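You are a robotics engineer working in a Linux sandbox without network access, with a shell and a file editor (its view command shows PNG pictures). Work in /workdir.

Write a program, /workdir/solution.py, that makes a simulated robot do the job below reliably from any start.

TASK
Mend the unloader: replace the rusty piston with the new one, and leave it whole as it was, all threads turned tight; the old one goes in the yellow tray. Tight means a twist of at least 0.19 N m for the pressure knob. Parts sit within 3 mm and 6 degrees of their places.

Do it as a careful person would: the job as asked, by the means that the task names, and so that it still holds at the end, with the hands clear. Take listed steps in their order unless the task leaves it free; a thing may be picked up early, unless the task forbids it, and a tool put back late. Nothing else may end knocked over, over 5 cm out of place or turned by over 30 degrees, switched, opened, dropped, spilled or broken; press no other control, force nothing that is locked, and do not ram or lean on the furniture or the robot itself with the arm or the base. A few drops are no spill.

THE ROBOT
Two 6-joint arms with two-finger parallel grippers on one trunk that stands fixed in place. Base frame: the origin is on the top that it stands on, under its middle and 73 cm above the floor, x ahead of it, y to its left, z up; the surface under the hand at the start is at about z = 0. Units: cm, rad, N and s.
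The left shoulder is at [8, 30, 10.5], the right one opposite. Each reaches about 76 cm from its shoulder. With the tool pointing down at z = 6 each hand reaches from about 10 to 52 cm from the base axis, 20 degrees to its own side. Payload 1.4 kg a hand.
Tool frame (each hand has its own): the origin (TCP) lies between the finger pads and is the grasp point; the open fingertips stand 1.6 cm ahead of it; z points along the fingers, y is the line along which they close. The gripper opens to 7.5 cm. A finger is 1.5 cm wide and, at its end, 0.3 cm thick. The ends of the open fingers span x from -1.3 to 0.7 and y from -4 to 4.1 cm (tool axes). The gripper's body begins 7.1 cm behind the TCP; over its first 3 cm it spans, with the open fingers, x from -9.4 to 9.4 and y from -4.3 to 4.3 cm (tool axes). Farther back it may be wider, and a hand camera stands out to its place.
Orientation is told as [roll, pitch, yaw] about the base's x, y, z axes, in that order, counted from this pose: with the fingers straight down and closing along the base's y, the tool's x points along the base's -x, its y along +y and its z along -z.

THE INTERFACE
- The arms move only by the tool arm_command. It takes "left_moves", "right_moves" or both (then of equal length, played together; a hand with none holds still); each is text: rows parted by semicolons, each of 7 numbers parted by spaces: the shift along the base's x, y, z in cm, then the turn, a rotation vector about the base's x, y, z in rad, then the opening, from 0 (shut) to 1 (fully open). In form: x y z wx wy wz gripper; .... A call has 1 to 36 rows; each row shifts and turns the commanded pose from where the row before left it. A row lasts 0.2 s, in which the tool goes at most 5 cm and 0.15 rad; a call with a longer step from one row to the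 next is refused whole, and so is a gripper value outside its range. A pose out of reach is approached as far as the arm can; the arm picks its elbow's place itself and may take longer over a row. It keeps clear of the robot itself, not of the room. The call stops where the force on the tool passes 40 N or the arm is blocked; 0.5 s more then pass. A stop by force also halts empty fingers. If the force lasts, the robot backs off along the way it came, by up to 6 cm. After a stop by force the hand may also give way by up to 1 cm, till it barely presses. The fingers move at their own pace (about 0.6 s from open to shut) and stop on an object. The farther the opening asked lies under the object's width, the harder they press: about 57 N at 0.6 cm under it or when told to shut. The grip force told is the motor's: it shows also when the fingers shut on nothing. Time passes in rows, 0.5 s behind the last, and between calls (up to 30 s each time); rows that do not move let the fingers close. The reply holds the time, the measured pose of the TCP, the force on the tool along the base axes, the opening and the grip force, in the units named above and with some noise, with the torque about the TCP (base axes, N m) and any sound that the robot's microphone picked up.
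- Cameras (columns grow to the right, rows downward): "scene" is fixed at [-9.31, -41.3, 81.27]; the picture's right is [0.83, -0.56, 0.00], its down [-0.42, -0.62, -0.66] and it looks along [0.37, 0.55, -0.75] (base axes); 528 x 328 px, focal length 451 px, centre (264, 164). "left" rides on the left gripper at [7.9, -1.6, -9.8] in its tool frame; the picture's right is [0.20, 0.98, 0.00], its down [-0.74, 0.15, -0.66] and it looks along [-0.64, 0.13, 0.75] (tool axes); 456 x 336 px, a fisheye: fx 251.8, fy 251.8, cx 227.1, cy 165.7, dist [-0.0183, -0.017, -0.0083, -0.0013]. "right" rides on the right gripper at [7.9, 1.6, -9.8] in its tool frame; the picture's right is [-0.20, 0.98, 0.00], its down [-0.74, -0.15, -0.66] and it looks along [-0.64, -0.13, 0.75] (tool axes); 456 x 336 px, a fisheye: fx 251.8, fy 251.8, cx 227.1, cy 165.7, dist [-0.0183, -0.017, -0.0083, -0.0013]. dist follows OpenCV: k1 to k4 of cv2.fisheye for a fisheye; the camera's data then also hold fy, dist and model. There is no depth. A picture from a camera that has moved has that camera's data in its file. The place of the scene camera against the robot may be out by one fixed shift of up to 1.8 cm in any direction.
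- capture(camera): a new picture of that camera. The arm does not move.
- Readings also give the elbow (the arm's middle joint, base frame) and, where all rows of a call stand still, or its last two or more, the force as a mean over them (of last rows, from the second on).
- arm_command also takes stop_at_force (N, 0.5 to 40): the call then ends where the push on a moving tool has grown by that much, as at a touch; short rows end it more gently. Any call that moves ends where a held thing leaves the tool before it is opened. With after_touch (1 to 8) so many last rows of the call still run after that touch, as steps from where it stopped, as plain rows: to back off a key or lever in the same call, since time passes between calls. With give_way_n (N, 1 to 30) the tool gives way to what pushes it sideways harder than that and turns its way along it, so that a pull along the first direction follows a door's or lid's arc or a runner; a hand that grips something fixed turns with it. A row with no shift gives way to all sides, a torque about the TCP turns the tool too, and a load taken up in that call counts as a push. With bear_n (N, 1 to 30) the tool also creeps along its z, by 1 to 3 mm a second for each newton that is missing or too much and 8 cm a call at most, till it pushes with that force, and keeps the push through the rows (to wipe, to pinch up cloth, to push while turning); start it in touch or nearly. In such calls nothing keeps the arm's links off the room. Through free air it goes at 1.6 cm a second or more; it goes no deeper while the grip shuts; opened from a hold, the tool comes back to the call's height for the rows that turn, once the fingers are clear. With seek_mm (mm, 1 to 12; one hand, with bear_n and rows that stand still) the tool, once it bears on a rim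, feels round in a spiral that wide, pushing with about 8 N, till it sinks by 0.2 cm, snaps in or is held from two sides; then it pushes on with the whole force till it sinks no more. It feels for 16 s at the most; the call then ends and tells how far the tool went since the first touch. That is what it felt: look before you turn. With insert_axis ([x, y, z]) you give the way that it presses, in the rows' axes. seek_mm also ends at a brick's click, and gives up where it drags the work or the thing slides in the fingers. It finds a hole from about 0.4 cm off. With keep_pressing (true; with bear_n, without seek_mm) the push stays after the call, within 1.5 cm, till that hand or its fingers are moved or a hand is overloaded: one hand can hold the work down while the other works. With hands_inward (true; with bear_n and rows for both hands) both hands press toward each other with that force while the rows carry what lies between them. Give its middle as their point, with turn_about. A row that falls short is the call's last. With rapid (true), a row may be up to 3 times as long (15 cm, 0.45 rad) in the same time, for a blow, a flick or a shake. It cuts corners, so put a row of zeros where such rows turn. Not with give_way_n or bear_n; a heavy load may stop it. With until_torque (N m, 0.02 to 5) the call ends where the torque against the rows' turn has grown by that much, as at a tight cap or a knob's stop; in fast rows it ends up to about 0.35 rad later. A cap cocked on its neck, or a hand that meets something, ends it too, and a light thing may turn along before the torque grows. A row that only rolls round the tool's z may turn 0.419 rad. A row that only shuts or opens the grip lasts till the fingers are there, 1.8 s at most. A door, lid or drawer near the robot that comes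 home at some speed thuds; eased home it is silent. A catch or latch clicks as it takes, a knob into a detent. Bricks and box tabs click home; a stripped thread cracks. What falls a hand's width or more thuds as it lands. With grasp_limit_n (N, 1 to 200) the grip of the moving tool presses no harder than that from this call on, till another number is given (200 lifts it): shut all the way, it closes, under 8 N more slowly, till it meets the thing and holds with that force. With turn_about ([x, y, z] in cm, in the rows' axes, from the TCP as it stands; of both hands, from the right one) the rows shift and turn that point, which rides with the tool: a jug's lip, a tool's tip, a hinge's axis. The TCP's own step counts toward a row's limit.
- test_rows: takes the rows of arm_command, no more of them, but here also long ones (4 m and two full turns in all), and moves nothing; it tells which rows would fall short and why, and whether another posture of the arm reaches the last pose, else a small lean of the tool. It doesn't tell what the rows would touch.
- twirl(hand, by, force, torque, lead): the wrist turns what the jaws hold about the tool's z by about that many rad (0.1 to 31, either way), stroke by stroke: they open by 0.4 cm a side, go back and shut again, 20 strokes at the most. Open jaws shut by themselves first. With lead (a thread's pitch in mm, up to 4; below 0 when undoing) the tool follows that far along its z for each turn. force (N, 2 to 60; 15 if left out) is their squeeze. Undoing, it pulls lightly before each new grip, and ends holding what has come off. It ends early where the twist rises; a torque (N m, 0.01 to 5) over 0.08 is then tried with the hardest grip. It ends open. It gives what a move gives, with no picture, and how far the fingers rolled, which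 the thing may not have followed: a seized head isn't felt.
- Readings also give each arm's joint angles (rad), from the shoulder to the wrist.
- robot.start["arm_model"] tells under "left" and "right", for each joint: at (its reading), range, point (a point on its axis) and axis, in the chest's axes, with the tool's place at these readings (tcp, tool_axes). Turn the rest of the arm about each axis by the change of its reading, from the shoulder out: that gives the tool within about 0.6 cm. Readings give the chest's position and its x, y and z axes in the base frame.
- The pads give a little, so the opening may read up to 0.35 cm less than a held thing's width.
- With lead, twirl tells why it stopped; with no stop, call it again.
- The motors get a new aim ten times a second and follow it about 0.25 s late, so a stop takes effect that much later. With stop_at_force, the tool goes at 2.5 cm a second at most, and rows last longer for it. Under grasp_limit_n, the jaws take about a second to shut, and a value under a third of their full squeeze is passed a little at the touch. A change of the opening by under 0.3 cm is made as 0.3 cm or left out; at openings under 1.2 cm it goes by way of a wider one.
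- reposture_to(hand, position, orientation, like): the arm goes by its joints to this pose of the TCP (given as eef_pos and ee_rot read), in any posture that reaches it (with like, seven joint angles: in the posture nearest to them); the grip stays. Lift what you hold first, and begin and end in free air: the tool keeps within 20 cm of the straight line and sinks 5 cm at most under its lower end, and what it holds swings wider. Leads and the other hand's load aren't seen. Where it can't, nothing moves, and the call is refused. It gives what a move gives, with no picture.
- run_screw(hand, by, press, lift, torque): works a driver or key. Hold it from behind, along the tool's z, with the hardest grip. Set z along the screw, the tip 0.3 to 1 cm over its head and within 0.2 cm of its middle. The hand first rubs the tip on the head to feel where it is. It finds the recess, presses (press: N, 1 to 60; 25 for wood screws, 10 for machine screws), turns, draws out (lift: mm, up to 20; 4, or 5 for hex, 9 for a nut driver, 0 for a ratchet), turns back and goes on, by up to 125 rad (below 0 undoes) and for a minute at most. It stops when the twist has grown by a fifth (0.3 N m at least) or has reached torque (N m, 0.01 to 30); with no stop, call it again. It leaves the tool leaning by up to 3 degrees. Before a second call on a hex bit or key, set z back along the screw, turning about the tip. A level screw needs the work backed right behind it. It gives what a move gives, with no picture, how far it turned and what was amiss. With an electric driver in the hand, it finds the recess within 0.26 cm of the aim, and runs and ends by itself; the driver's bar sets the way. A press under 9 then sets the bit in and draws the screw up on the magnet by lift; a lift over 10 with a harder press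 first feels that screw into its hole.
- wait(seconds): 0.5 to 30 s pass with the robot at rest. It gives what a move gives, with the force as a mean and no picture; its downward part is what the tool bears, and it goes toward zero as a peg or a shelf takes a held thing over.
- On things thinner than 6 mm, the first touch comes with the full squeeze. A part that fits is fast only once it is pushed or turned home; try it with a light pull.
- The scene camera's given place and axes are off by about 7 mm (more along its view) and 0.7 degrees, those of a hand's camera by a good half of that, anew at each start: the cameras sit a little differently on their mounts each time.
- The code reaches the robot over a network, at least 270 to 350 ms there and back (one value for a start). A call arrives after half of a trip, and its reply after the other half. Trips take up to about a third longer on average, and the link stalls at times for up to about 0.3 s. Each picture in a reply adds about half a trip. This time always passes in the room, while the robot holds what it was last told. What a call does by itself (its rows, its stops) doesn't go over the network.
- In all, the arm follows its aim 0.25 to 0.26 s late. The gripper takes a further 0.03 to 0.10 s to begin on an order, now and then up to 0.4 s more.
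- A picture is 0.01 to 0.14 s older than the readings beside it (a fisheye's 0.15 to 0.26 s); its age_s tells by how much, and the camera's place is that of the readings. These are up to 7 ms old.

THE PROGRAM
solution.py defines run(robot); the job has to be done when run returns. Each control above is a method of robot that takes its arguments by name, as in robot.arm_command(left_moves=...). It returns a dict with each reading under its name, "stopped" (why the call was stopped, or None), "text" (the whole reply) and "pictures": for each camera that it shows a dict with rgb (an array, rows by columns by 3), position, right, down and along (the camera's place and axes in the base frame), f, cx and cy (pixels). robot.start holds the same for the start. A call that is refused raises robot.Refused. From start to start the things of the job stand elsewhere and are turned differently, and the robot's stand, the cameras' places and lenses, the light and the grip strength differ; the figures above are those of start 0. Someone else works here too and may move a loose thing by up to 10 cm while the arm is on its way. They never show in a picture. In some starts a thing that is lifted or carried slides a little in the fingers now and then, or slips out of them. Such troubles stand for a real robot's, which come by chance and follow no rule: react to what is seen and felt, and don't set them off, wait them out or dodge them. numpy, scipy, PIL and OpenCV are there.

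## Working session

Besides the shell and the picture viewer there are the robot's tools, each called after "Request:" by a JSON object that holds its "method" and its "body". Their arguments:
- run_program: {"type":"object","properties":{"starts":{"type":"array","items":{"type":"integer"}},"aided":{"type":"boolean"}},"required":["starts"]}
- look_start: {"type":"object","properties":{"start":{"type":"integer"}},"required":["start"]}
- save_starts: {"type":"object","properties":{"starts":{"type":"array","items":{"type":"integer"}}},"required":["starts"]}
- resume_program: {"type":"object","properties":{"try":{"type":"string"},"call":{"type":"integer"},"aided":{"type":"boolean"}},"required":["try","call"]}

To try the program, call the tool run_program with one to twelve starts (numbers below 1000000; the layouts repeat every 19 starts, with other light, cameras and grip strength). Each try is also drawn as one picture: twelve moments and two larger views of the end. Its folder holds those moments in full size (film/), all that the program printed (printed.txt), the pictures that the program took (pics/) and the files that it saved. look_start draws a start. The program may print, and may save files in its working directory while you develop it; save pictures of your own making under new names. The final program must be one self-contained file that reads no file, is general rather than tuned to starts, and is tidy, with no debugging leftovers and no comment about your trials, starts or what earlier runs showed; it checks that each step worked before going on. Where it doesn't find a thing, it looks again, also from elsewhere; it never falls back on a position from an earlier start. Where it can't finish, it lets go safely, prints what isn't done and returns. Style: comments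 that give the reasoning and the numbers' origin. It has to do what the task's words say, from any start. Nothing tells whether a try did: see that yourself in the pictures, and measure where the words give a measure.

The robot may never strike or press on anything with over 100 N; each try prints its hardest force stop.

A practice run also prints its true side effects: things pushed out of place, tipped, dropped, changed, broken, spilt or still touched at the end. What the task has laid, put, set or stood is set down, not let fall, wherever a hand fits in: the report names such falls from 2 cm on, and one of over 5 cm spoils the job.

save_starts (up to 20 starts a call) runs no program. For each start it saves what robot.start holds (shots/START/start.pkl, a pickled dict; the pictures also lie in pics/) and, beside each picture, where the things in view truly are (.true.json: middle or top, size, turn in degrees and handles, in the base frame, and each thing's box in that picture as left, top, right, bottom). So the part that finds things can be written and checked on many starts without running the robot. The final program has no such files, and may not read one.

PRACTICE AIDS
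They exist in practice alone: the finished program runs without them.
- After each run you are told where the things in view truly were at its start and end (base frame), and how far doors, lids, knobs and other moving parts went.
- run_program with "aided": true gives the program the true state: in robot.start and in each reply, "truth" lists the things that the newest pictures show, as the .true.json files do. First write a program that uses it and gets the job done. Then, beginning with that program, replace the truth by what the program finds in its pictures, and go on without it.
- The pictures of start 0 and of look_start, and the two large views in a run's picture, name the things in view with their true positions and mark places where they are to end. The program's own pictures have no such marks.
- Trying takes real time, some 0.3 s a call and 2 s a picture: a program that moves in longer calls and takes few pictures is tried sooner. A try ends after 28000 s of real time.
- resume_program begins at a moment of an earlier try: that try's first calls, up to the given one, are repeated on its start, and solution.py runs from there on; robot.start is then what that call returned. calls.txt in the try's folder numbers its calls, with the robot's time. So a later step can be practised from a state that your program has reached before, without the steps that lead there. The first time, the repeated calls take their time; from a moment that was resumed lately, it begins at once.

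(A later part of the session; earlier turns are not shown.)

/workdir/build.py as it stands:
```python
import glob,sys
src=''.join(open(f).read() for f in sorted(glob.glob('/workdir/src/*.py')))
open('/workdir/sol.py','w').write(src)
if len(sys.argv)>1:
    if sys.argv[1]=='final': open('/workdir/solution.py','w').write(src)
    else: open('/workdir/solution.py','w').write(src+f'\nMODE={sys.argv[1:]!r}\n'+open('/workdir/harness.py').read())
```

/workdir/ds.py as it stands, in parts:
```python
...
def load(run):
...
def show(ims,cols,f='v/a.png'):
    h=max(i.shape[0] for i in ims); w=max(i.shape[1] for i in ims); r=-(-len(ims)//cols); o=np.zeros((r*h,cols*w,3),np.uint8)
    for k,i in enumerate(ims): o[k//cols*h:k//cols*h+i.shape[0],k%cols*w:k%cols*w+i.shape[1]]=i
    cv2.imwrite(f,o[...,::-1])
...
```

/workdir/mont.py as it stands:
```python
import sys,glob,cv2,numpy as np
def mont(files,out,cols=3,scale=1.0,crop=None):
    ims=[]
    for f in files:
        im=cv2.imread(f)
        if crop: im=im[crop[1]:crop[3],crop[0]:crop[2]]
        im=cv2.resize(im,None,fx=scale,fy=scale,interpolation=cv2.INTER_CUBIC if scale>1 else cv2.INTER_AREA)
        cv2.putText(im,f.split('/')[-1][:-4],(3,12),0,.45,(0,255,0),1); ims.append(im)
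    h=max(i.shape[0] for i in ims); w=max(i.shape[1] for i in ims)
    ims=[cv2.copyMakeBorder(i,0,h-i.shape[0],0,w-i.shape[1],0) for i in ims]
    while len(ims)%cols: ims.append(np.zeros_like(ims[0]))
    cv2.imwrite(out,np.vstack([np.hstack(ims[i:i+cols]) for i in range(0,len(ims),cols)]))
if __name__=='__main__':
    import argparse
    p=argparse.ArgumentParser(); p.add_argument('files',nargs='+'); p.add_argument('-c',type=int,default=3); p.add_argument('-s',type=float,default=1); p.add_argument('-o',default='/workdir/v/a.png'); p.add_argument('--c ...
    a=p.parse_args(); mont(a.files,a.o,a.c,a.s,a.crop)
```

```bash
cd /workdir; for s in 207 209 214; do echo == $s; grep -E "DROP|^> (recover|locate|bring|make_room|restore)|FOUND|PART|GRASP|SPOT|Stopped|Planning|^The" runs/045_start$s/out.txt | awk '/DROP/{f=1} f' | cut -c1-130 | grep -v "same at\|r2.0 " | head -70; done
```

```text
== 207
  DROP moving new piston valve 10 of 13
The new piston was dropped on purpose.
> recover new piston #191 t319.3
> locate new piston #194 t322.7
  FOUND new piston #197 r28.0 0.73 (array([25.39, 12.2 ,  0.77]), 95)
  GRASP new piston right spin 1.33 pitch 0.0 op 3.1
  FOUND new piston #200 r3.5 0.64 (array([25.23, 12.8 ,  0.73]), 95)
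  FOUND rusty piston #200 r6.0 0.87 (array([32.23, 12.64,  2.63]), 0)
  FOUND new piston #202 r3.5 0.59 (array([25.16, 12.86,  0.67]), 95)
  FOUND rusty piston #202 r6.0 0.85 (array([32.2 , 12.57,  2.64]), 0)
  FOUND new piston #204 r3.5 0.49 (array([25.15, 12.7 ,  0.83]), 95)
  SPOT new piston (array([ 20.53, -15.67,   0.  ]), np.float64(-0.75)) pitch 0.00
  FOUND new piston #252 r3.5 0.60 (array([ 20.53, -15.6 ,   0.54]), 95)
  GRASP new piston right spin -0.76 pitch 0.7 op 4.4
  FOUND new piston #255 r3.5 0.57 (array([ 20.53, -15.42,   0.55]), 95)
  SPOT new piston (array([20.53,  4.18,  0.  ]), np.float64(1.35)) pitch -0.74
  GRASP new piston right spin 1.35 pitch 0.0 op 4.4
  FOUND new piston #285 r12.0 0.35 (array([20.28,  4.56,  2.  ]), 0)
  FOUND knob #285 r6.0 0.90 (array([19.23, -3.13,  3.14]), 0)
  FOUND knob #287 r6.0 0.91 (array([19.22, -3.14,  3.15]), 0)
> bring guide valve #317 t482.5
  GRASP guide right spin 1.20 pitch 0.0 op 5.6
  FOUND spring #320 r6.0 0.84 (array([ 38.58, -10.74,   1.52]), 0)
  FOUND spring #322 r6.0 0.77 (array([ 38.55, -10.68,   1.47]), 0)
  DROP moving guide valve 10 of 15
The guide was dropped on purpose.
> recover guide #332 t505.3
> locate guide #335 t508.6
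  FOUND guide #338 r28.0 0.50 None
  FOUND guide #341 r28.0 0.50 None
  FOUND guide #344 r28.0 0.50 None
  FOUND guide #347 r28.0 0.50 None
  FOUND guide #350 r28.0 0.50 None
  FOUND guide #353 r28.0 0.67 (array([ 46.01, -15.58,   1.14]), 53)
  FOUND guide #356 r28.0 0.50 None
  FOUND guide #359 r28.0 0.50 None
  FOUND guide #362 r28.0 0.50 None
  FOUND guide #365 r28.0 0.50 None
  FOUND guide #368 r28.0 0.50 None
  FOUND guide #371 r28.0 0.50 None
  FOUND guide #374 r28.0 0.82 (array([ 45.84, -15.36,   1.37]), 53)
  GRASP guide right spin -0.60 pitch 0.7 op 4.4
  FOUND guide #377 r3.5 0.84 (array([ 45.87, -15.21,   1.21]), 53)
  GRASP guide None
> make_room guide #377 t784.7
Stopped: no hand can get at the guide. Not done: guide to the valve, spring to the valve, knob to the valve.
== 209
  DROP moving spring bench 17 of 18
The spring was dropped on purpose.
> recover spring #117 t220.6
> locate spring #118 t221.8
  FOUND spring #121 r28.0 0.68 (array([25.87, 10.78,  1.32]), 90)
> bring guide bench #121 t225.4
  SPOT guide (array([38.94, 17.85,  0.  ]), np.float64(-0.75)) pitch -0.01
> bring rusty piston tray #147 t261.1
> bring new piston valve #167 t288.0
  GRASP new piston left spin -0.75 pitch 0.0 op 4.4
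> bring guide valve #203 t333.8
  GRASP guide left spin -0.90 pitch 0.0 op 5.6
  FOUND guide #208 r12.0 1.00 (array([43.76, 23.77,  0.7 ]), 0)
  PART guide #208 [-0.12 -0.1   0.32] tilt 0 believed 0 CHANGED at [43.76 23.77  0.7 ]
  GRASP guide left spin -1.50 pitch -0.3 op 4.3
  SPOT guide (array([38.94,  6.08,  0.  ]), np.float64(-0.9)) pitch -0.30
  DROP moving guide valve 6 of 16
The guide was dropped on purpose.
> recover guide #231 t378.1
> locate guide #232 t379.3
  FOUND guide #235 r28.0 0.54 (array([41.04, 21.76,  1.19]), 90)
  FOUND guide #238 r28.0 0.63 (array([40.83, 21.39,  1.53]), 90)
  FOUND guide #241 r28.0 0.70 (array([41.37, 21.6 ,  1.38]), 90)
  FOUND guide #244 r28.0 0.50 None
  FOUND guide #247 r28.0 0.50 None
  FOUND guide #250 r28.0 0.50 None
  FOUND guide #253 r28.0 0.50 None
  FOUND guide #256 r28.0 0.50 None
  FOUND guide #259 r28.0 0.50 None
  FOUND guide #262 r28.0 0.50 None
  FOUND guide #265 r28.0 0.50 None
  FOUND guide #268 r28.0 0.50 None
  FOUND guide #271 r28.0 0.50 None
  FOUND guide #275 r28.0 0.50 None
  FOUND guide #278 r28.0 0.50 None
  FOUND guide #281 r28.0 0.58 (array([41.16, 21.86,  1.36]), 90)
  FOUND guide #284 r28.0 0.50 None
  FOUND guide #287 r28.0 0.50 None
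  GRASP guide left spin -1.68 pitch 0.0 op 4.6
  FOUND guide #291 r3.5 0.50 None
  FOUND guide #291 r12.0 0.50 None
The guide is not where it was.
> recover guide #291 t761.9
> locate guide #292 t772.2
  FOUND guide #295 r28.0 0.50 None
  FOUND guide #298 r28.0 0.50 None
  FOUND guide #301 r28.0 0.50 None
  FOUND guide #304 r28.0 0.50 None
  FOUND guide #307 r28.0 0.50 None
  FOUND guide #310 r28.0 0.67 (array([41.5 , 21.86,  1.21]), 90)
  FOUND guide #313 r28.0 0.50 None
  FOUND guide #316 r28.0 0.50 None
  FOUND guide #319 r28.0 0.50 None
  FOUND guide #322 r28.0 0.50 None
  FOUND guide #325 r28.0 0.66 (array([41.36, 21.55,  1.46]), 90)
  FOUND guide #328 r28.0 0.50 None
  FOUND guide #331 r28.0 0.50 None
  FOUND guide #334 r28.0 0.50 None
  FOUND guide #338 r28.0 0.50 None
  FOUND guide #341 r28.0 0.50 None
  FOUND guide #344 r28.0 0.50 None
  FOUND guide #347 r28.0 0.55 (array([42.39, 22.36,  1.33]), 53)
  FOUND guide #350 r28.0 0.50 None
  GRASP guide left spin -1.65 pitch 0.0 op 4.6
Planning anew: the right hand has no clear way to [ 21. -33.  16.].
  GRASP guide left spin -1.65 pitch 0.0 op 4.6
Planning anew: the right hand has no clear way to [ 21. -33.  16.].
  GRASP guide left spin -1.65 pitch 0.0 op 4.6
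Planning anew: the right hand has no clear way to [ 21. -33.  16.].
  GRASP guide left spin -1.65 pitch 0.0 op 4.6
== 214
  DROP moving knob bench 10 of 27
The knob was dropped on purpose.
> recover knob #91 t188.1
> locate knob #92 t189.3
  FOUND knob #95 r28.0 0.69 (array([8.67, 6.58, 3.33]), 180)
  FOUND knob #98 r28.0 0.55 None
  FOUND knob #101 r28.0 0.55 None
  FOUND knob #104 r28.0 0.55 None
  FOUND knob #107 r28.0 0.75 (array([8.87, 6.85, 3.02]), 180)
  FOUND knob #110 r28.0 0.55 None
  FOUND knob #113 r28.0 0.55 None
  FOUND knob #116 r28.0 0.60 (array([8.96, 6.55, 3.27]), 180)
  FOUND knob #119 r28.0 0.65 (array([8.84, 6.68, 3.27]), 180)
  FOUND knob #122 r28.0 0.79 (array([8.83, 6.55, 3.22]), 180)
  FOUND knob #126 r28.0 0.78 (array([8.71, 6.66, 2.41]), 90)
  FOUND knob #130 r28.0 0.55 None
  FOUND knob #133 r28.0 0.55 None
  FOUND knob #137 r28.0 0.55 None
  FOUND knob #140 r28.0 0.55 None
  FOUND knob #143 r28.0 0.63 (array([19.63,  4.08,  2.35]), 90)
  FOUND knob #146 r28.0 0.55 None
> bring spring bench #146 t388.6
  SPOT spring (array([22.89, 32.33,  0.  ]), np.float64(-1.35)) pitch -0.00
  DROP moving spring bench 8 of 16
The spring was dropped on purpose.
> recover spring #162 t417.9
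> locate spring #163 t419.1
  FOUND spring #166 r28.0 0.94 (array([18.37, 24.72,  1.45]), 0)
> bring guide bench #166 t426.2
  SPOT guide (array([22.89, 32.33,  0.  ]), np.float64(-1.35)) pitch 0.00
  FOUND spring #187 r6.0 0.86 (array([18.53, 24.98,  1.5 ]), 0)
> bring rusty piston tray #196 t465.6
> bring new piston valve #216 t492.7
  GRASP new piston left spin -1.20 pitch 0.0 op 4.4
  PART new piston #219 [2.89 1.29 0.09] tilt 96 believed 95 CHANGED at [24.14 26.05  0.72]
  GRASP new piston left spin 0.81 pitch 0.7 op 4.4
  FOUND new piston #222 r3.5 0.70 (array([26.43, 27.32,  0.83]), 95)
  PART new piston #222 [ 0.52 -0.03 -0.03] tilt 96 believed 95 CHANGED at [26.43 27.32  0.83]
  GRASP new piston left spin -1.71 pitch 0.0 op 5.6
  FOUND new piston #225 r3.5 0.73 (array([26.78, 27.56,  0.36]), 95)
  FOUND guide #225 r6.0 1.00 (array([22.76, 32.45,  0.89]), 0)
  GRASP new piston None
> make_room new piston #228 t512.4
> bring guide side #228 t512.4
  GRASP guide left spin -1.35 pitch 0.0 op 5.6
  FOUND spring #231 r6.0 0.85 (array([18.32, 24.98,  1.35]), 0)
  FOUND new piston #231 r6.0 0.25 (array([29.47, 34.76,  2.2 ]), 0)
  FOUND spring #233 r6.0 0.53 (array([18.37, 25.11,  1.49]), 0)
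  FOUND new piston #233 r6.0 0.26 (array([27.4 , 28.65,  2.12]), 0)
  SPOT guide (array([16.89, 35.27,  0.  ]), np.float64(-1.5)) pitch 0.01
  GRASP new piston None
> make_room new piston #318 t575.0
Stopped: no hand can get at the new piston. Not done: new piston to the valve, guide to the valve, spring to the valve, knob to th
```

```bash
cd /workdir && for s in 210 211 212; do echo == $s; grep -E "DROP|^> (recover|locate|bring|make_room|restore|insert)|FOUND|PART|GRASP|SPOT|Stopped|Planning|^The|INVALVE|!!" runs/045_start$s/out.txt | awk '/DROP/{f=1} f' | cut -c1-125 | grep -v "same at\|r2.0 \|None$\|r6.0" | head -48; done
```

```text
== 210
  DROP moving knob bench 8 of 16
   #90 t183.0 l n10 [23.85, 4.18, 17.25] [-0.049, 0.035, 0.841] F[2.2, -1.5, 2.2] Tz0.06 op5.42  !! [('heard', 'thud')]
The knob was dropped on purpose.
> recover knob #91 t184.0
> locate knob #92 t185.2
  FOUND knob #95 r28.0 0.85 (array([24.54,  9.97,  2.33]), 90)
> bring spring bench #95 t189.4
  SPOT spring (array([38.68, 13.12,  0.  ]), np.float64(1.2)) pitch -0.01
> bring guide bench #123 t228.2
  SPOT guide (array([17.68, -3.06,  0.  ]), np.float64(1.2)) pitch -0.00
> bring rusty piston tray #147 t255.5
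> bring new piston valve #165 t281.1
  GRASP new piston left spin 1.80 pitch 0.0 op 4.4
> insert left new piston #176 t295.5
  INVALVE new piston #202 0.61 [ 0.   -0.08  3.  ]
> bring guide valve #202 t325.1
  GRASP guide left spin 1.80 pitch 0.0 op 5.6
> insert left guide new piston #214 t341.4
  DROP moving guide valve 16 of 17
The guide was dropped on purpose.
> recover guide #217 t348.0
  INVALVE guide #220 0.21 [-0.08 -0.08  4.2 ]
> locate guide #220 t351.2
The guide is not between the fingers.
> recover guide #283 t741.2
  INVALVE guide #287 0.24 [-0.08 -0.08  4.2 ]
> locate guide #287 t745.6
The guide is not between the fingers.
> recover guide #356 t1113.2
  INVALVE guide #360 0.21 [-0.08 -0.08  4.2 ]
> locate guide #360 t1117.7
The guide is not between the fingers.
> recover guide #421 t1472.2
  INVALVE guide #425 0.15 [0.   0.08 4.8 ]
> locate guide #425 t1476.6
The guide is not between the fingers.
> recover guide #486 t1824.2
  INVALVE guide #490 0.08 [ 0.6  -0.45  6.8 ]
> locate guide #490 t1828.7
The guide is not between the fingers.
> recover guide #554 t2171.3
  INVALVE guide #558 0.10 [-0.08 -0.08  4.2 ]
> locate guide #558 t2175.6
The guide is not between the fingers.
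> recover guide #623 t2506.0
  INVALVE guide #627 0.41 [-0.08 -0.08  4.2 ]
The guide is not between the fingers.
> recover guide #639 t2523.5
== 211
  DROP moving knob bench 3 of 29
The knob was dropped on purpose.
> recover knob #90 t185.4
  INVALVE knob #93 0.78 [0. 0. 5.]
   #99 t205.4 l n17 [35.99, 3.41, 7.97] [-0.031, -0.183, -0.983] F[0.0, -0.1, -0.6] Tz-0.02 op0.0 !! stopped in row 8 (left h
The knob has slipped out of the fingers.
> recover knob #99 t205.4
> locate knob #101 t208.1
  FOUND knob #116 r28.0 0.57 (array([37.04,  0.09,  2.27]), 90)
  FOUND knob #125 r28.0 0.59 (array([34.77, 13.1 ,  2.42]), 90)
> bring spring bench #142 t368.5
The spring is not between the fingers.
> recover spring #156 t417.7
  INVALVE spring #159 0.00 [0.08 0.08 5.7 ]
> locate spring #159 t421.0
   #200 t580.7 l n18 [28.42, 7.85, 12.84] [-0.232, -0.026, -1.59] F[-4.2, 2.1, -1.3] Tz0.0 op7.17 !! stopped in row 15 (left 
The spring is not between the fingers.
> recover spring #230 t664.0
  INVALVE spring #233 0.01 [0.   0.08 5.7 ]
> locate spring #233 t667.4
   #235 t673.0 l n25 [34.85, 3.86, 12.24] [0.012, -0.007, -0.67] F[-3.2, 3.6, -1.7] Tz-0.02 op7.51  !! [('left hand out of re
The spring is not between the fingers.
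> recover spring #298 t883.1
  INVALVE spring #301 0.00 [0.   0.08 5.7 ]
> locate spring #301 t886.4
  FOUND spring #313 r28.0 0.55 (array([36.7 , 23.69,  1.58]), 0)
> bring guide bench #355 t1074.0
  SPOT guide (array([22.34,  5.57,  0.  ]), np.float64(-1.2)) pitch 0.00
  DROP moving guide bench 4 of 13
   #371 t1096.2 l n6 [26.9, 6.28, 12.33] [-0.01, -0.015, -1.981] F[-0.8, 1.4, -0.4] Tz0.02 op3.88  !! [('heard', 'thud')]
The guide was dropped on purpose.
> recover guide #372 t1097.3
> locate guide #373 t1098.7
  FOUND guide #376 r28.0 0.86 (array([26.04,  6.42,  0.87]), 0)
> bring rusty piston tray #376 t1103.9
> bring new piston valve #397 t1149.9
  GRASP new piston left spin 0.00 pitch 0.0 op 4.4
  FOUND new piston #402 r12.0 0.35 (array([19.32, 20.28,  2.11]), 0)
> insert left new piston #408 t1170.8
  DROP moving new piston valve 3 of 18
The new piston was dropped on purpose.
> recover new piston #411 t1175.0
> locate new piston #412 t1176.2
  FOUND new piston #415 r28.0 0.68 (array([17.15, 21.61,  0.67]), 95)
  GRASP new piston left spin 0.82 pitch 0.0 op 6.9
  FOUND new piston #418 r3.5 0.54 (array([16.98, 21.55,  0.57]), 95)
  FOUND new piston #420 r3.5 0.49 (array([17.  , 21.64,  0.5 ]), 95)
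  PART new piston #420 [0.29 0.07 0.3 ] tilt 96 believed 95 CHANGED at [17.   21.64  0.5 ]
== 212
  DROP moving rusty piston tray 3 of 14
The rusty piston was dropped on purpose.
> recover rusty piston #164 t274.6
> locate rusty piston #165 t275.9
  FOUND rusty piston #174 r28.0 0.68 (array([14.74,  3.3 ,  1.27]), 95)
  FOUND rusty piston #177 r28.0 0.59 (array([22.94,  4.27,  2.17]), 0)
  FOUND rusty piston #180 r28.0 0.53 (array([14.01,  5.15,  1.21]), 95)
  FOUND rusty piston #183 r28.0 0.62 (array([22.03,  1.18,  1.17]), 95)
  FOUND rusty piston #189 r28.0 0.70 (array([18.6 ,  0.6 ,  0.74]), 95)
  FOUND rusty piston #195 r28.0 0.82 (array([16.17, 10.94,  1.28]), 95)
  GRASP rusty piston left spin -0.95 pitch 0.0 op 4.4
  FOUND rusty piston #198 r12.0 0.53 (array([21.42,  1.37,  0.78]), 95)
The rusty piston is not where it was.
> recover rusty piston #198 t379.5
> locate rusty piston #199 t384.9
  FOUND rusty piston #205 r28.0 0.59 (array([14.74,  3.03,  1.2 ]), 95)
  FOUND rusty piston #208 r28.0 0.64 (array([18.68, 14.71,  2.59]), 0)
  FOUND rusty piston #217 r28.0 0.75 (array([21.66,  0.27,  1.15]), 95)
  GRASP rusty piston right spin 0.04 pitch 0.0 op 4.4
  FOUND rusty piston #221 r12.0 0.69 (array([17.39, 13.54,  1.17]), 95)
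The rusty piston is not where it was.
> recover rusty piston #221 t459.9
> locate rusty piston #222 t464.9
  FOUND rusty piston #225 r28.0 0.52 (array([19.84, 13.98,  0.76]), 95)
  FOUND rusty piston #228 r28.0 0.52 (array([17.12, 13.2 ,  1.21]), 95)
  FOUND rusty piston #231 r28.0 0.73 (array([24.95,  7.3 ,  0.79]), 95)
  GRASP rusty piston right spin -0.16 pitch 0.7 op 4.4
  FOUND rusty piston #234 r3.5 0.58 (array([24.54,  8.78,  0.77]), 95)
  FOUND rusty piston #234 r12.0 0.59 (array([16.97, 13.22,  0.78]), 95)
  PART rusty piston #234 [ 9.97 -6.73  4.43] tilt 0 believed 95 CHANGED at [24.54  8.78  0.77]
> bring new piston valve #234 t506.0
  GRASP new piston left spin -1.05 pitch 0.0 op 4.4
> insert left new piston #246 t533.1
  SPOT new piston (array([18.  , -5.35,  0.  ]), np.float64(-1.05)) pitch -0.01
  GRASP new piston left spin -1.05 pitch 0.0 op 4.4
> insert left new piston #378 t709.5
  SPOT new piston (array([18.  , -5.35,  0.  ]), np.float64(-1.05)) pitch -0.00
  GRASP new piston left spin -1.05 pitch 0.0 op 4.4
> insert left new piston #443 t792.9
  SPOT new piston (array([18.  , -5.35,  0.  ]), np.float64(-1.05)) pitch -0.01
  GRASP new piston left spin -1.05 pitch 0.0 op 4.4
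> insert left new piston #575 t969.0
  SPOT new piston (array([18.  , -5.35,  0.  ]), np.float64(-1.05)) pitch -0.00
  GRASP new piston left spin -1.05 pitch 0.0 op 4.4
> insert left new piston #707 t1145.1
  SPOT new piston (array([18.  , -5.35,  0.  ]), np.float64(-1.05)) pitch -0.01
  GRASP new piston left spin -1.05 pitch 0.0 op 4.4
> insert left new piston #839 t1321.8
```

```bash
cd /workdir
grep -l "left the tool\|stopped in row" runs/0[234]*/out.txt | while read f; do grep -H -B2 "stopped in row" $f | grep -v "^--" | cut -c1-260 | tail -3; done | grep "stopped in row" | sed 's/runs.//; s/.out.txt//' | cut -c1-250
```

```text
020_start0:   #747 t1129.0 l n32 [32.31, 0.22, 7.46] [0.005, -0.15, -0.618] F[1.8, 1.5, -0.2] Tz0.06 op0.0 !! stopped in row 15 (left hand): the held thing left the tool; the commanded pose is now the measured one 
020_start1:   #493 t792.1 l n33 [34.26, 1.14, 7.67] [-0.068, -0.019, 0.124] F[1.5, -1.4, 0.6] Tz-0.01 op4.4 !! stopped in row 11 (left hand): the torque grew by the amount asked; the commanded pose is now the measured one 
021_start14:   #240 t387.2 l n29 [24.32, 12.43, 13.11] [-0.003, 0.038, -1.196] F[-1.0, 1.4, -1.0] Tz-0.05 op0.0 !! stopped in row 7 (left hand): the held thing left the tool; the commanded pose is now the measured one 
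023_start4:   #182 t335.1 r n3 [24.15, -3.8, 7.06] [0.016, 0.002, 1.04] F[-0.3, -0.3, -0.9] Tz-0.04 op0.0 !! stopped in row 3 (right hand): the held thing left the tool; the commanded pose is now the measured one 
024_start24:   #243 t418.0 l n1 [19.92, 12.82, 7.48] [0.045, 0.035, 0.347] F[-1.5, 1.2, 0.4] Tz-0.04 op2.85 !! stopped in row 1 (left hand): the force on the tool passed its limit at 40 N (the readings are from after the stop); the commanded pose 
031_start21:   #408 t655.7 l n3 [26.06, 22.37, 6.6] [0.0, -0.019, -1.649] F[0.8, 0.3, -0.7] Tz0.01 op0.0 !! stopped in row 3 (left hand): the held thing left the tool; the commanded pose is now the measured one 
032_start21:   #251 t435.1 l n1 [24.02, 10.43, 2.46] [0.099, 0.695, -3.053] F[0.2, -0.3, 0.6] Tz0.03 op2.16 !! stopped in row 1 (left hand): the force on the tool passed its limit at 40 N (the readings are from after the stop); the commanded pose 
035_start21:   #244 t439.4 l n3 [26.29, 20.81, 4.26] [-0.071, -0.693, 0.749] F[0.6, 0.6, -0.8] Tz0.01 op0.0 !! stopped in row 3 (left hand): the held thing left the tool; the commanded pose is now the measured one 
036_start65:   #159 t271.5 r n7 [29.36, -2.19, 11.62] [-0.038, -0.032, 1.332] F[-0.7, -1.0, -0.2] Tz-0.01 op0.0 !! stopped in row 7 (right hand): the held thing left the tool; the commanded pose is now the measured one 
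036_start67:   #188 t322.1 r n6 [17.63, -3.61, 5.63] [0.007, -0.019, 0.985] F[0.0, 0.2, 1.6] Tz-0.04 op0.0 !! stopped in row 6 (right hand): the held thing left the tool; the commanded pose is now the measured one 
037_start75:   #287 t437.5 l n19 [18.07, 7.71, 7.4] [0.0, -0.018, 0.208] F[0.2, -0.4, -2.4] Tz0.02 op0.0 !! stopped in row 1 (left hand): the held thing left the tool; the commanded pose is now the measured one 
041_start141:   #346 t485.0 r n9 [32.68, -14.29, 11.17] [-0.044, -0.012, 1.435] F[1.5, 0.7, -0.1] Tz0.02 op0.0 !! stopped in row 4 (right hand): the held thing left the tool; the commanded pose is now the measured one 
041_start150:   #181 t304.9 r n13 [24.8, -9.4, 13.29] [0.023, 0.019, 0.763] F[-1.6, -1.1, -1.8] Tz0.0 op0.0 !! stopped in row 6 (right hand): the held thing left the tool; the commanded pose is now the measured one 
045_start211:   #200 t580.7 l n18 [28.42, 7.85, 12.84] [-0.232, -0.026, -1.59] F[-4.2, 2.1, -1.3] Tz0.0 op7.17 !! stopped in row 15 (left hand): the force on the tool passed its limit at 43 N (the readings are from after the stop); the commanded p
```

```bash
cd /workdir && grep -n -E "#(8[5-9]|9[0-9]|10[01]) " runs/045_start211/out.txt | cut -c1-330; grep -E "#(19[5-9]|20[0-2]) " runs/045_start211/out.txt | cut -c1-330; python - <<'E'
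import pickle
D=pickle.load(open('runs/045_start211/log.pkl','rb'))
for n,(name,kw,o) in enumerate(D['log']):
    if name=='capture' and n in(88,93,95,96,104,107,110,113,116,125,148,159,197,203,313) : print(n,[(t['name'],t['centre'],t['tilt']) for t in o['truth'] if t['name'] in('pressure knob','blue spring','piston guide','new piston')])
E
```

```text
82:   #89 t184.3 l n5 [34.23, 7.37, 16.61] [-0.028, 0.003, 1.215] F[-3.2, 1.5, -2.0] Tz-0.01 op5.41  
83:   #90 t185.4 l n1 [34.21, 7.37, 16.62] [-0.028, 0.003, 1.215] F[-0.2, -0.3, -0.3] Tz0.02 op5.41  
85:> recover knob #90 t185.4
86:   #91 t186.6 l n1 [34.18, 7.29, 16.75] [-0.029, 0.007, 1.213] F[-0.2, 1.9, -0.2] Tz-0.01 op7.11  
87:   #92 t188.7 l n6 [34.91, 6.79, 18.18] [-0.072, 0.03, 1.213] F[-0.2, -1.0, 0.0] Tz0.05 op7.11  
89:  INVALVE knob #93 0.78 [0. 0. 5.]
90:> take_from_valve knob #93 t188.7
91:   #94 t196.9 l n33 [34.6, 7.23, 13.59] [0.009, -0.018, -2.311] F[0.3, -0.9, 0.8] Tz0.01 op7.11  
93:> unscrew left #95 t196.9
94:   #96 t199.6 l n6 [34.49, 7.06, 7.64] [0.019, -0.01, -2.667] F[1.4, -1.0, 1.5] Tz0.02 op7.11  
95:   #97 t200.7 l n1 [34.5, 7.32, 7.64] [0.017, -0.012, -2.665] F[0.7, -1.3, 0.0] Tz0.01 op7.11  
96:   #98 t202.6 l n1 [34.53, 7.28, 7.7] [0.023, -0.011, -2.669] F[-1.3, -0.2, -0.3] Tz0.07 op4.39  
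97:   #99 t205.4 l n17 [35.99, 3.41, 7.97] [-0.031, -0.183, -0.983] F[0.0, -0.1, -0.6] Tz-0.02 op0.0 !! stopped in row 8 (left hand): the held thing left the tool; the commanded pose is now the measured one 
99:> recover knob #99 t205.4
100:   #100 t206.8 l n1 [35.75, 3.97, 7.9] [-0.023, -0.159, -0.988] F[0.4, -1.1, 0.4] Tz0.02 op7.04  
101:   #101 t208.1 l n2 [35.38, 4.76, 8.75] [-0.019, -0.126, -0.99] F[-0.1, 0.6, -1.0] Tz0.0 op7.04  
102:> locate knob #101 t208.1
  FOUND spring #195 r28.0 0.45 None
   #197 t570.4 l n18 [9.78, 7.54, 11.98] [-0.01, 0.011, -1.312] F[0.3, -0.2, 0.2] Tz0.0 op7.48  
  FOUND spring #198 r28.0 0.45 None
   #200 t580.7 l n18 [28.42, 7.85, 12.84] [-0.232, -0.026, -1.59] F[-4.2, 2.1, -1.3] Tz0.0 op7.17 !! stopped in row 15 (left hand): the force on the tool passed its limit at 43 N (the readings are from after the stop); the commanded pose is now the measured one 
   #202 t585.3 l n16 [41.08, 19.32, 12.25] [0.009, 0.008, -0.262] F[-1.8, 0.1, -0.3] Tz-0.03 op7.48  
93 [('new piston', [19.6, 20.4, 2.2], 0), ('pressure knob', [34.5, 7.0, 8.0], 0)]
95 [('new piston', [19.6, 20.4, 2.2], 0), ('pressure knob', [34.5, 7.0, 8.0], 0)]
104 [('new piston', [19.6, 20.4, 2.2], 0), ('pressure knob', [34.5, 7.0, 8.0], 0)]
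107 [('new piston', [19.6, 20.4, 2.2], 0), ('pressure knob', [34.5, 7.0, 8.0], 0)]
110 [('new piston', [19.6, 20.4, 2.2], 0), ('pressure knob', [34.5, 7.0, 8.0], 0)]
113 [('new piston', [19.6, 20.4, 2.2], 0), ('pressure knob', [34.5, 7.0, 8.0], 0)]
116 [('new piston', [19.6, 20.4, 2.2], 0), ('pressure knob', [34.5, 7.0, 8.0], 0)]
125 [('new piston', [19.6, 20.4, 2.2], 0), ('pressure knob', [34.5, 7.0, 8.0], 0)]
159 [('new piston', [19.6, 20.4, 2.2], 0), ('pressure knob', [34.5, 7.0, 8.0], 0)]
203 [('new piston', [19.6, 20.4, 2.2], 0), ('pressure knob', [34.5, 7.0, 8.0], 0)]
313 [('new piston', [19.6, 20.4, 2.2], 0), ('blue spring', [37.0, 23.3, 2.3], 180), ('pressure knob', [37.0, 22.8, 3.0], 180)]
```

```bash
cd /workdir && python - <<'E'
import pickle,numpy as np
np.set_printoptions(suppress=True,precision=2,linewidth=200)
D=pickle.load(open('runs/045_start211/log.pkl','rb'))
for n in (96,97,98,99):
    name,kw,o=D['log'][n]
    R=np.array([r.split() for r in kw['left_moves'].split(';')],float); print(n,{k:v for k,v in kw.items() if k!='left_moves'},o['left_joint angles']); print(R)
print(D['log'][99][2]['text'][:900])
for n in range(56,66):
    name,kw,o=D['log'][n]
    if name=='arm_command': print(n,len(kw['left_moves'].split(';')),o['left_eef_pos'],o['left_ee_rot'],o['left_joint angles'])
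E
```

```text
96 {'rapid': True} [0.785, 0.298, 0.0, 1.672, 1.157, 1.555, -1.881]
[[ 0.08 -0.02 -1.03  0.    0.   -0.06  0.94]
 [-0.01  0.   -0.97 -0.   -0.   -0.06  0.94]
 [-0.01  0.   -0.97 -0.   -0.   -0.06  0.94]
 [-0.01  0.   -0.97 -0.   -0.   -0.06  0.94]
 [-0.01  0.   -0.97 -0.   -0.   -0.06  0.94]
 [-0.01 -0.   -0.97 -0.   -0.   -0.06  0.94]]
97 {} [0.78, 0.293, 0.0, 1.679, 1.155, 1.555, -1.885]
[[ 0.03  0.18  0.12 -0.   -0.    0.    0.94]]
98 {} [0.78, 0.29, 0.0, 1.681, 1.152, 1.553, -1.888]
[[0. 0. 0. 0. 0. 0. 0.]]
99 {'rapid': True} [0.721, 0.515, 0.0, 1.339, 1.119, 1.492, -0.258]
[[-0.06  0.01 -0.07 -0.    0.01  0.23  0.  ]
 [-0.05 -0.05 -0.01 -0.    0.01  0.24  0.  ]
 [-0.04 -0.06 -0.01 -0.    0.01  0.24  0.  ]
 [-0.02 -0.06 -0.   -0.    0.01  0.24  0.  ]
 [-0.   -0.07  0.   -0.    0.01  0.24  0.  ]
 [ 0.01 -0.07  0.01 -0.    0.01  0.24  0.  ]
 [ 0.03 -0.06  0.01 -0.    0.01  0.24  0.  ]
 [ 0.05 -0.06  0.01 -0.    0.01  0.24  0.  ]
 [ 0.06 -0.05  0.01 -0.    0.01  0.24  0.  ]
 [ 0.07 -0.03  0.02 -0.    0.01  0.24  0.  ]
 [ 0.08 -0.02  0.02 -0.    0.01  0.24  0.  ]
 [ 0.08 -0.    0.02 -0.    0.01  0.24  0.  ]
 [ 0.08  0.01  0.02 -0.    0.01  0.24  0.  ]
 [ 0.07  0.03  0.02 -0.    0.01  0.24  0.  ]
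 [ 0.06  0.04  0.02 -0.    0.01  0.24  0.  ]
 [ 0.05  0.05  0.01 -0.    0.01  0.24  0.  ]
 [ 0.03  0.06  0.01 -0.    0.01  0.24  0.  ]]
time: 205.4
left_eef_pos: [35.99, 3.41, 7.97]
left_ee_rot: [-0.031, -0.183, -0.983]
left_force: [0.0, -0.1, -0.6]
left_wrist_torque: [-0.03, 0.0, -0.02]
left_opening: 0.0
left_grasp_force: 44.9
left_joint angles: [0.721, 0.515, 0.0, 1.339, 1.119, 1.492, -0.258]
left_elbow: [17.32, 20.1, 33.5]
right_eef_pos: [20.94, -32.53, 15.86]
right_ee_rot: [0.03, -0.011, -0.161]
right_force: [-0.5, 0.0, 0.2]
right_wrist_torque: [-0.02, -0.01, 0.0]
right_opening: 7.51
right_grasp_force: 0.0
right_joint angles: [-0.194, -0.29, 0.0, 1.936, 1.487, 1.539, -0.031]
right_elbow: [0.59, -28.89, 35.8]
left joints allow a turn about the tool's z of: [1.745, -2.443]
chest position: [-0.01, 0.01, 10.51]
chest axes: [[1.0, 0.0, 0.0], [0.0, 1.0, 0.0], [0.0, 0.0, 1.0]]
stopped in row 8 (left hand): the held thing left the tool; the commanded pose is now the measured one
56 1 [34.49, 7.24, 7.23] [0.021, -0.011, -2.665] [0.782, 0.297, 0.0, 1.691, 1.138, 1.553, -1.883]
57 17 [34.86, 6.8, 7.31] [-0.005, 0.023, 1.307] [0.553, 0.321, 0.0, 1.662, 1.147, 1.552, 1.861]
58 3 [34.83, 6.93, 7.35] [-0.001, 0.021, 1.312] [0.552, 0.321, 0.0, 1.66, 1.154, 1.552, 1.864]
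59 1 [34.91, 6.99, 8.01] [-0.004, 0.017, 1.325] [0.552, 0.316, 0.0, 1.639, 1.178, 1.555, 1.874]
60 14 [34.41, 7.09, 7.31] [0.016, -0.014, -2.674] [0.785, 0.3, 0.0, 1.682, 1.147, 1.553, -1.888]
61 1 [34.62, 7.27, 7.35] [0.019, -0.012, -2.663] [0.778, 0.298, 0.0, 1.684, 1.145, 1.553, -1.885]
62 1 [34.58, 7.29, 7.37] [0.024, -0.01, -2.663] [0.778, 0.291, 0.0, 1.691, 1.138, 1.553, -1.885]
63 16 [34.93, 6.87, 7.49] [-0.012, 0.017, 1.335] [0.555, 0.314, 0.0, 1.663, 1.148, 1.559, 1.892]
64 3 [34.86, 6.92, 7.5] [-0.003, 0.014, 1.337] [0.557, 0.316, 0.0, 1.658, 1.159, 1.559, 1.894]
65 1 [35.11, 6.76, 8.17] [-0.009, 0.014, 1.339] [0.557, 0.319, 0.0, 1.627, 1.183, 1.56, 1.895]
```

```bash
cd /workdir && cat > solution.py <<'E'
def run(robot):
    def go(rows,**k):
        o=robot.arm_command(left_moves=rows,**k); print(rows[:30],o['left_eef_pos'],o['left_ee_rot'],o['left_force'],o['left_wrist_torque'],o['left_opening'],o['stopped'],o.get('heard')); return o
    for _ in range(3): go('0 0 0.45 0 0 0 0')
    go('0 0 -0.45 0 0 0 0;0 0 -0.45 0 0 0 0;0 0 -0.45 0 0 0 0')
    for _ in range(8): go('0 0 0 0 0 0.06 0')
    for _ in range(3): go('0 0 0.45 0 0 0 0')
    print([(t['name'],t['centre'],t['yaw'],t['tilt']) for t in robot.capture(camera='left')['truth'] if 'pressure knob' in t['name']])
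E
sed -n 96,100p runs/045_start211/calls.txt
```

```text
96 199.6 s arm_command
97 200.7 s arm_command
98 202.6 s arm_command
99 205.4 s arm_command
100 206.8 s arm_command
```

Request:
{"method": "resume_program", "body": {"try": "045_start211", "call": 98, "aided": true}}

```text
start 211: the program ran to its end; ended at 220 s after 16 calls; force stops 0; side effects: ul knob is still touched; picture: runs/046_start211/film.png
truly, at the start (base frame, cm): new piston middle [19.6, 20.4, 2.2], turned 55.0 degrees; pressure knob middle [34.5, 7.0, 7.4], turned -90.0 degrees; scrap top [24.4, -5.8, 0.4], turned -85.0 degrees; rotor middle [38.5, -31.0, 1.9], turned -90.0 degrees; red spray tip middle [37.9, 36.5, 2.1], turned -90.0 degrees; green spray tip middle [42.3, 36.5, 2.1], turned -90.0 degrees; nozzle cone middle [35.5, -23.0, 3.4], turned -90.0 degrees; black spray tip middle [33.5, 36.5, 2.1], turned -90.0 degrees; gauze filter middle [29.5, -31.0, 1.3], turned -90.0 degrees; white spray tip middle [29.1, 36.5, 2.1], turned -90.0 degrees; nozzle inlet body middle [35.5, -42.0, 2.2], turned -90.0 degrees; yellow spray tip middle [24.7, 36.5, 2.1], turned -90.0 degrees; hour meter middle [23.5, 44.0, 1.3], turned -102.0 degrees; leaflet middle [62.9, -42.0, 13.3], turned -90.0 degrees; control panel middle [37.0, 56.5, 2.3], turned -90.0 degrees; leaflet middle [57.5, 6.8, 13.3], turned -86.0 degrees
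truly, at the end (base frame, cm): new piston middle [19.6, 20.4, 2.2], turned 55.0 degrees; piston guide middle [34.5, 7.0, 5.9], turned -90.0 degrees; pressure knob middle [34.4, 7.1, 9.3], turned 98.0 degrees; scrap top [24.4, -5.8, 0.4], turned -85.0 degrees; gauze filter middle [29.5, -31.0, 1.3], turned -90.0 degrees; yellow tray middle [24.4, -5.8, 1.1], turned -85.0 degrees; nozzle cone middle [35.5, -23.0, 3.4], turned -90.0 degrees; nozzle inlet body middle [35.5, -42.0, 2.2], turned -90.0 degrees; leaflet middle [57.5, 6.8, 13.3], turned -86.0 degrees; rotor middle [38.5, -31.0, 1.9], turned -90.0 degrees; black spray tip middle [33.5, 36.5, 2.1], turned -90.0 degrees; red spray tip middle [37.9, 36.5, 2.1], turned -90.0 degrees; white spray tip middle [29.1, 36.5, 2.1], turned -90.0 degrees; green spray tip middle [42.3, 36.5, 2.1], turned -90.0 degrees; yellow spray tip middle [24.7, 36.5, 2.1], turned -90.0 degrees; hour meter middle [23.5, 44.0, 1.3], turned -102.0 degrees
0 0 0.45 0 0 0 0 [34.49, 7.34, 7.75] [0.019, -0.014, -2.667] [-1.4, 0.0, -2.9] [-0.38, -0.43, -0.05] 4.39 None None
0 0 0.45 0 0 0 0 [34.51, 7.34, 8.37] [0.016, -0.015, -2.667] [0.0, -0.2, -0.8] [-0.07, -0.01, 0.02] 4.39 None None
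0 0 0.45 0 0 0 0 [34.45, 7.26, 8.89] [0.014, -0.015, -2.667] [0.2, 0.3, -1.2] [-0.02, -0.03, -0.02] 4.39 None None
0 0 -0.45 0 0 0 0;0 0 -0.45 0  [34.52, 7.31, 7.91] [0.021, -0.014, -2.663] [0.1, -1.1, 0.4] [-0.01, 0.01, -0.01] 4.39 None None
0 0 0 0 0 0.06 0 [34.51, 7.28, 7.88] [0.026, -0.016, -2.611] [0.9, -0.9, 0.4] [0.0, 0.01, 0.0] 4.39 None None
0 0 0 0 0 0.06 0 [34.48, 7.27, 7.85] [0.024, -0.019, -2.552] [-3.9, 3.1, -1.8] [-0.02, -0.05, -0.03] 4.39 None None
0 0 0 0 0 0.06 0 [34.51, 7.3, 7.86] [0.023, -0.021, -2.489] [1.2, -0.5, 0.2] [0.02, 0.01, -0.02] 4.39 None None
0 0 0 0 0 0.06 0 [34.41, 7.18, 7.87] [0.023, -0.023, -2.432] [1.4, -0.9, -0.2] [-0.03, 0.01, -0.05] 4.39 None None
0 0 0 0 0 0.06 0 [34.44, 7.23, 7.85] [0.019, -0.025, -2.37] [-1.2, 2.3, -1.3] [0.0, 0.0, 0.01] 4.39 None None
0 0 0 0 0 0.06 0 [34.48, 7.26, 7.84] [0.021, -0.023, -2.3] [1.6, -3.3, 0.6] [0.03, 0.02, 0.03] 4.39 None None
0 0 0 0 0 0.06 0 [34.38, 7.14, 7.73] [0.019, -0.023, -2.262] [-0.3, 1.2, -1.4] [0.14, 0.36, -0.14] 4.39 None None
0 0 0 0 0 0.06 0 [34.45, 7.24, 7.73] [0.017, -0.019, -2.253] [-0.1, 1.2, -1.3] [-0.54, -0.38, -0.7] 4.39 None None
0 0 0.45 0 0 0 0 [34.41, 7.16, 8.24] [0.023, -0.021, -2.206] [-1.1, 1.0, -1.5] [-0.03, 0.02, -0.06] 4.39 None None
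0 0 0.45 0 0 0 0 [34.38, 7.2, 8.67] [0.021, -0.021, -2.192] [-0.4, 0.4, 0.2] [-0.03, 0.01, -0.01] 4.39 None None
0 0 0.45 0 0 0 0 [34.34, 7.29, 9.07] [0.017, -0.019, -2.187] [-0.1, 1.3, -1.7] [-0.04, 0.01, 0.0] 4.39 None None
[('pressure knob', [34.4, 7.1, 9.3], 98.0, 0)]
```

```bash
cd /workdir && python build.py final; cat t57.py | head -70; python mont.py runs/045_start207/pics/377_right.png runs/045_start214/pics/225_left.png runs/045_start209/pics/{241,291}_left.png runs/045_start212/pics/{195,234}_*.png -c 3 -s 0.95
```

```text
# offline chain of the recovery planning
from t40 import *
import sol
rng=np.random.default_rng(5); NP=[0]
def _p(s,p): NP[0]+=1; return True
Arm.permits=_p
def take(bench,arms,part):
    g=plan_grasp(bench,arms,part,part.solid)
    if g is None: return None
    a=g.arm; a.empty(); pose=grasp_pose(g,part,part.solid); a.read=a.tool_at(pose); a.opening=part.width
    load=part.solid.in_axes(*a.read); axis=load.axis*([1,0,1] if abs(load.axis[1])<.75 else Y)
    a.hold(part,part.about(load.middle*[1,0,1],unit(axis))); part.solid=None; return g
def park(bench,a,part,arms):
    pose=parking_pose(bench,a,part,arms)
    if pose is None: return False
    pose=Pose(pose.point+np.r_[rng.normal(0,.4,2),0],pose.spin+rng.normal(0,.08))
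    part.solid=landed(a,part,pose); a.empty(); return True
def chain_(bench,arms,part):
    tr=[]
    for a in arms: a.empty()
    for _ in range(9):
        g=take(bench,arms,part)
        if g is None:
            others=[o for o in bench.parts if o.place=='bench' and o is not part and apart(o.solid.middle,part.solid.middle)<7 and bench.to_tray(o.solid.middle)>-.8]
            if not others: return 'nograsp',tr
            o=min(others,key=lambda o:apart(o.solid.middle,part.solid.middle)); g=take(bench,arms,o); tr.append('room')
            if g is None or not park(bench,g.arm,o,arms): return 'noroom',tr
            continue
        a=g.arm; tr.append(f'{a.side[0]}{g.pitch}')
        if a is arms[0] and -a.load.axis[2]>np.cos(.15) and a.tip[2]>part.hold-.5: return 'ok',tr
        if not park(bench,a,part,arms): return 'nospot',tr
    return 'loop',tr
if __name__=='__main__':
    C=collections.defaultdict(collections.Counter); t=time.time()
    for k,(bench,arms,part) in enumerate(cases(int(sys.argv[1]),int(sys.argv[2]))):
        key=part.name,round(np.degrees(part.solid.tilt)); so=part.solid; NP[0]=0; t1=time.time()
        if key[1]==0 or key==("guide",180): continue
        r,tr=chain_(bench,arms,part); C[key][r]+=1; C[key]['steps']+=len(tr)
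        if r!='ok' or len(tr)>4: print(k,key,r,tr,'rel',(so.middle-bench.valve.foot)[:2],'axis',round(np.degrees(direction(so.axis))),'valve',bench.valve.foot[:2],'tray',bench.to_tray(so.middle).round(1),NP,round(time.time()-t1),flush=True)
    for k in sorted(C): print(k,dict(C[k]))
    print(time.time()-t)[ WARN:0@0.019] global loadsave.cpp:275 findDecoder imread_('runs/045_start207/pics/377_right.png'): can't open/read file: check file path/integrity
Traceback (most recent call last):
  File "/workdir/mont.py", line 16, in <module>
    a=p.parse_args(); mont(a.files,a.o,a.c,a.s,a.crop)
                      ~~~~^^^^^^^^^^^^^^^^^^^^^^^^^^^^
  File "/workdir/mont.py", line 7, in mont
    im=cv2.resize(im,None,fx=scale,fy=scale,interpolation=cv2.INTER_CUBIC if scale>1 else cv2.INTER_AREA)
cv2.error: OpenCV(4.12.0) /io/opencv/modules/imgproc/src/resize.cpp:4208: error: (-215:Assertion failed) !ssize.empty() in function 'resize'
```

View /workdir/v/a.png

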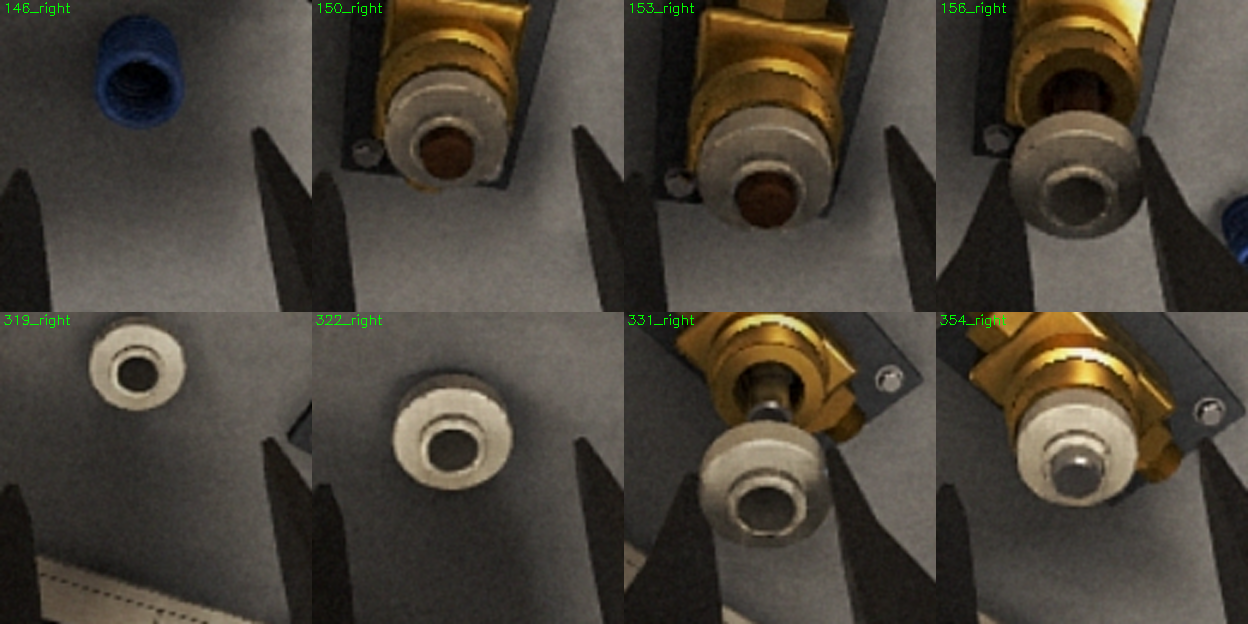

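```bash
cd /workdir && cat t40.py; cat > pv.py <<'E'
"""pv.py run:n ... -> montage of logged views"""
from ds import *
import sys,functools
@functools.cache
def LL(r): return {s.n:s for s in load(glob.glob(f'runs/*{r}')[-1] if '/' not in r else r)}
if __name__=='__main__':
    ims=[]
    for a in sys.argv[1:]:
        r,n=a.split(':'); s=LL(r)[int(n)]; im=np.ascontiguousarray(s.pic['rgb'][:,20:436]).astype(np.uint8); cv2.putText(im,a,(2,12),0,.45,(0,255,0),1); ims.append(im)
    show(ims,3)
E
python pv.py 045_start207:377 045_start214:225 045_start209:241 045_start209:291 045_start212:195 045_start212:234
```

```text
# coverage of grasp plans for fallen parts
from ds import *
import sys,pickle,time,collections
class R: pass
def arms_of(run):
    D=pickle.load(open(run+'/log.pkl','rb')); r=R(); r.start=D['log'][0][2]
    return [Arm(r,'left'),Arm(r,'right')]
Arm.permits=lambda s,p: True
def cases(n,seed=0):
    rng=np.random.default_rng(seed); out=[]
    B=[]
    for r in runs('021','023','029'):
        D=load(r); c=[s for s in D if s.step.startswith('take_from_bench') and 'new' in s.step]
        if c: B.append((r,c[0].raw,arms_of(r)))
    while len(out)<n:
        r,raw,arms=B[rng.integers(len(B))]
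        parts={p.name:p for p in make_parts()}
        for nm,pl,so in raw['parts']: parts[nm].place=pl; parts[nm].solid=so and parts[nm].placed(*so)
        b=raw['bench']; bench=Bench(Valve(*b['valve']),list(parts.values())); bench.tray=Tray(*b['tray']); bench.leaflet=Edge(*b['leaflet'])
        part=parts[rng.choice(['knob','spring','guide','new piston'])]
        a=rng.uniform(); p=at(bench.valve.foot*a+part.solid.foot*(1-a),0)+np.r_[rng.normal(0,3,2),0]
        tilt=rng.choice([0,part.tilts[0],part.tilts[0],part.tilts[-1]]); so=resting(part,tilt,rng.uniform(0,6.28),bench.floor(p))
        pts=np.vstack([so.skin(),so.middle[None]])
        if bench.clearance(pts,without=part)<.05 or bench.room(p[None])[0]<1: continue
        part.solid=so; out.append((bench,sorted(arms,key=lambda a:apart(a.base,bench.valve.foot)),part))
    return out
if __name__=='__main__':
    C=collections.defaultdict(collections.Counter); t=time.time()
    for bench,arms,part in cases(int(sys.argv[1])):
        g=plan_grasp(bench,arms,part,part.solid)
        k='none' if g is None else 'lean' if g.pitch else 'top'
        if g is None:
            others=[p for p in bench.parts if p is not part and p.solid is not None]
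            o=min(others,key=lambda p:apart(p.solid.middle,part.solid.middle)); o.solid=None
            if plan_grasp(bench,arms,part,part.solid): k='blocker'
        C[part.name,round(np.degrees(part.solid.tilt))][k]+=1
    for k in sorted(C): print(k,dict(C[k]))
    print(time.time()-t)
```

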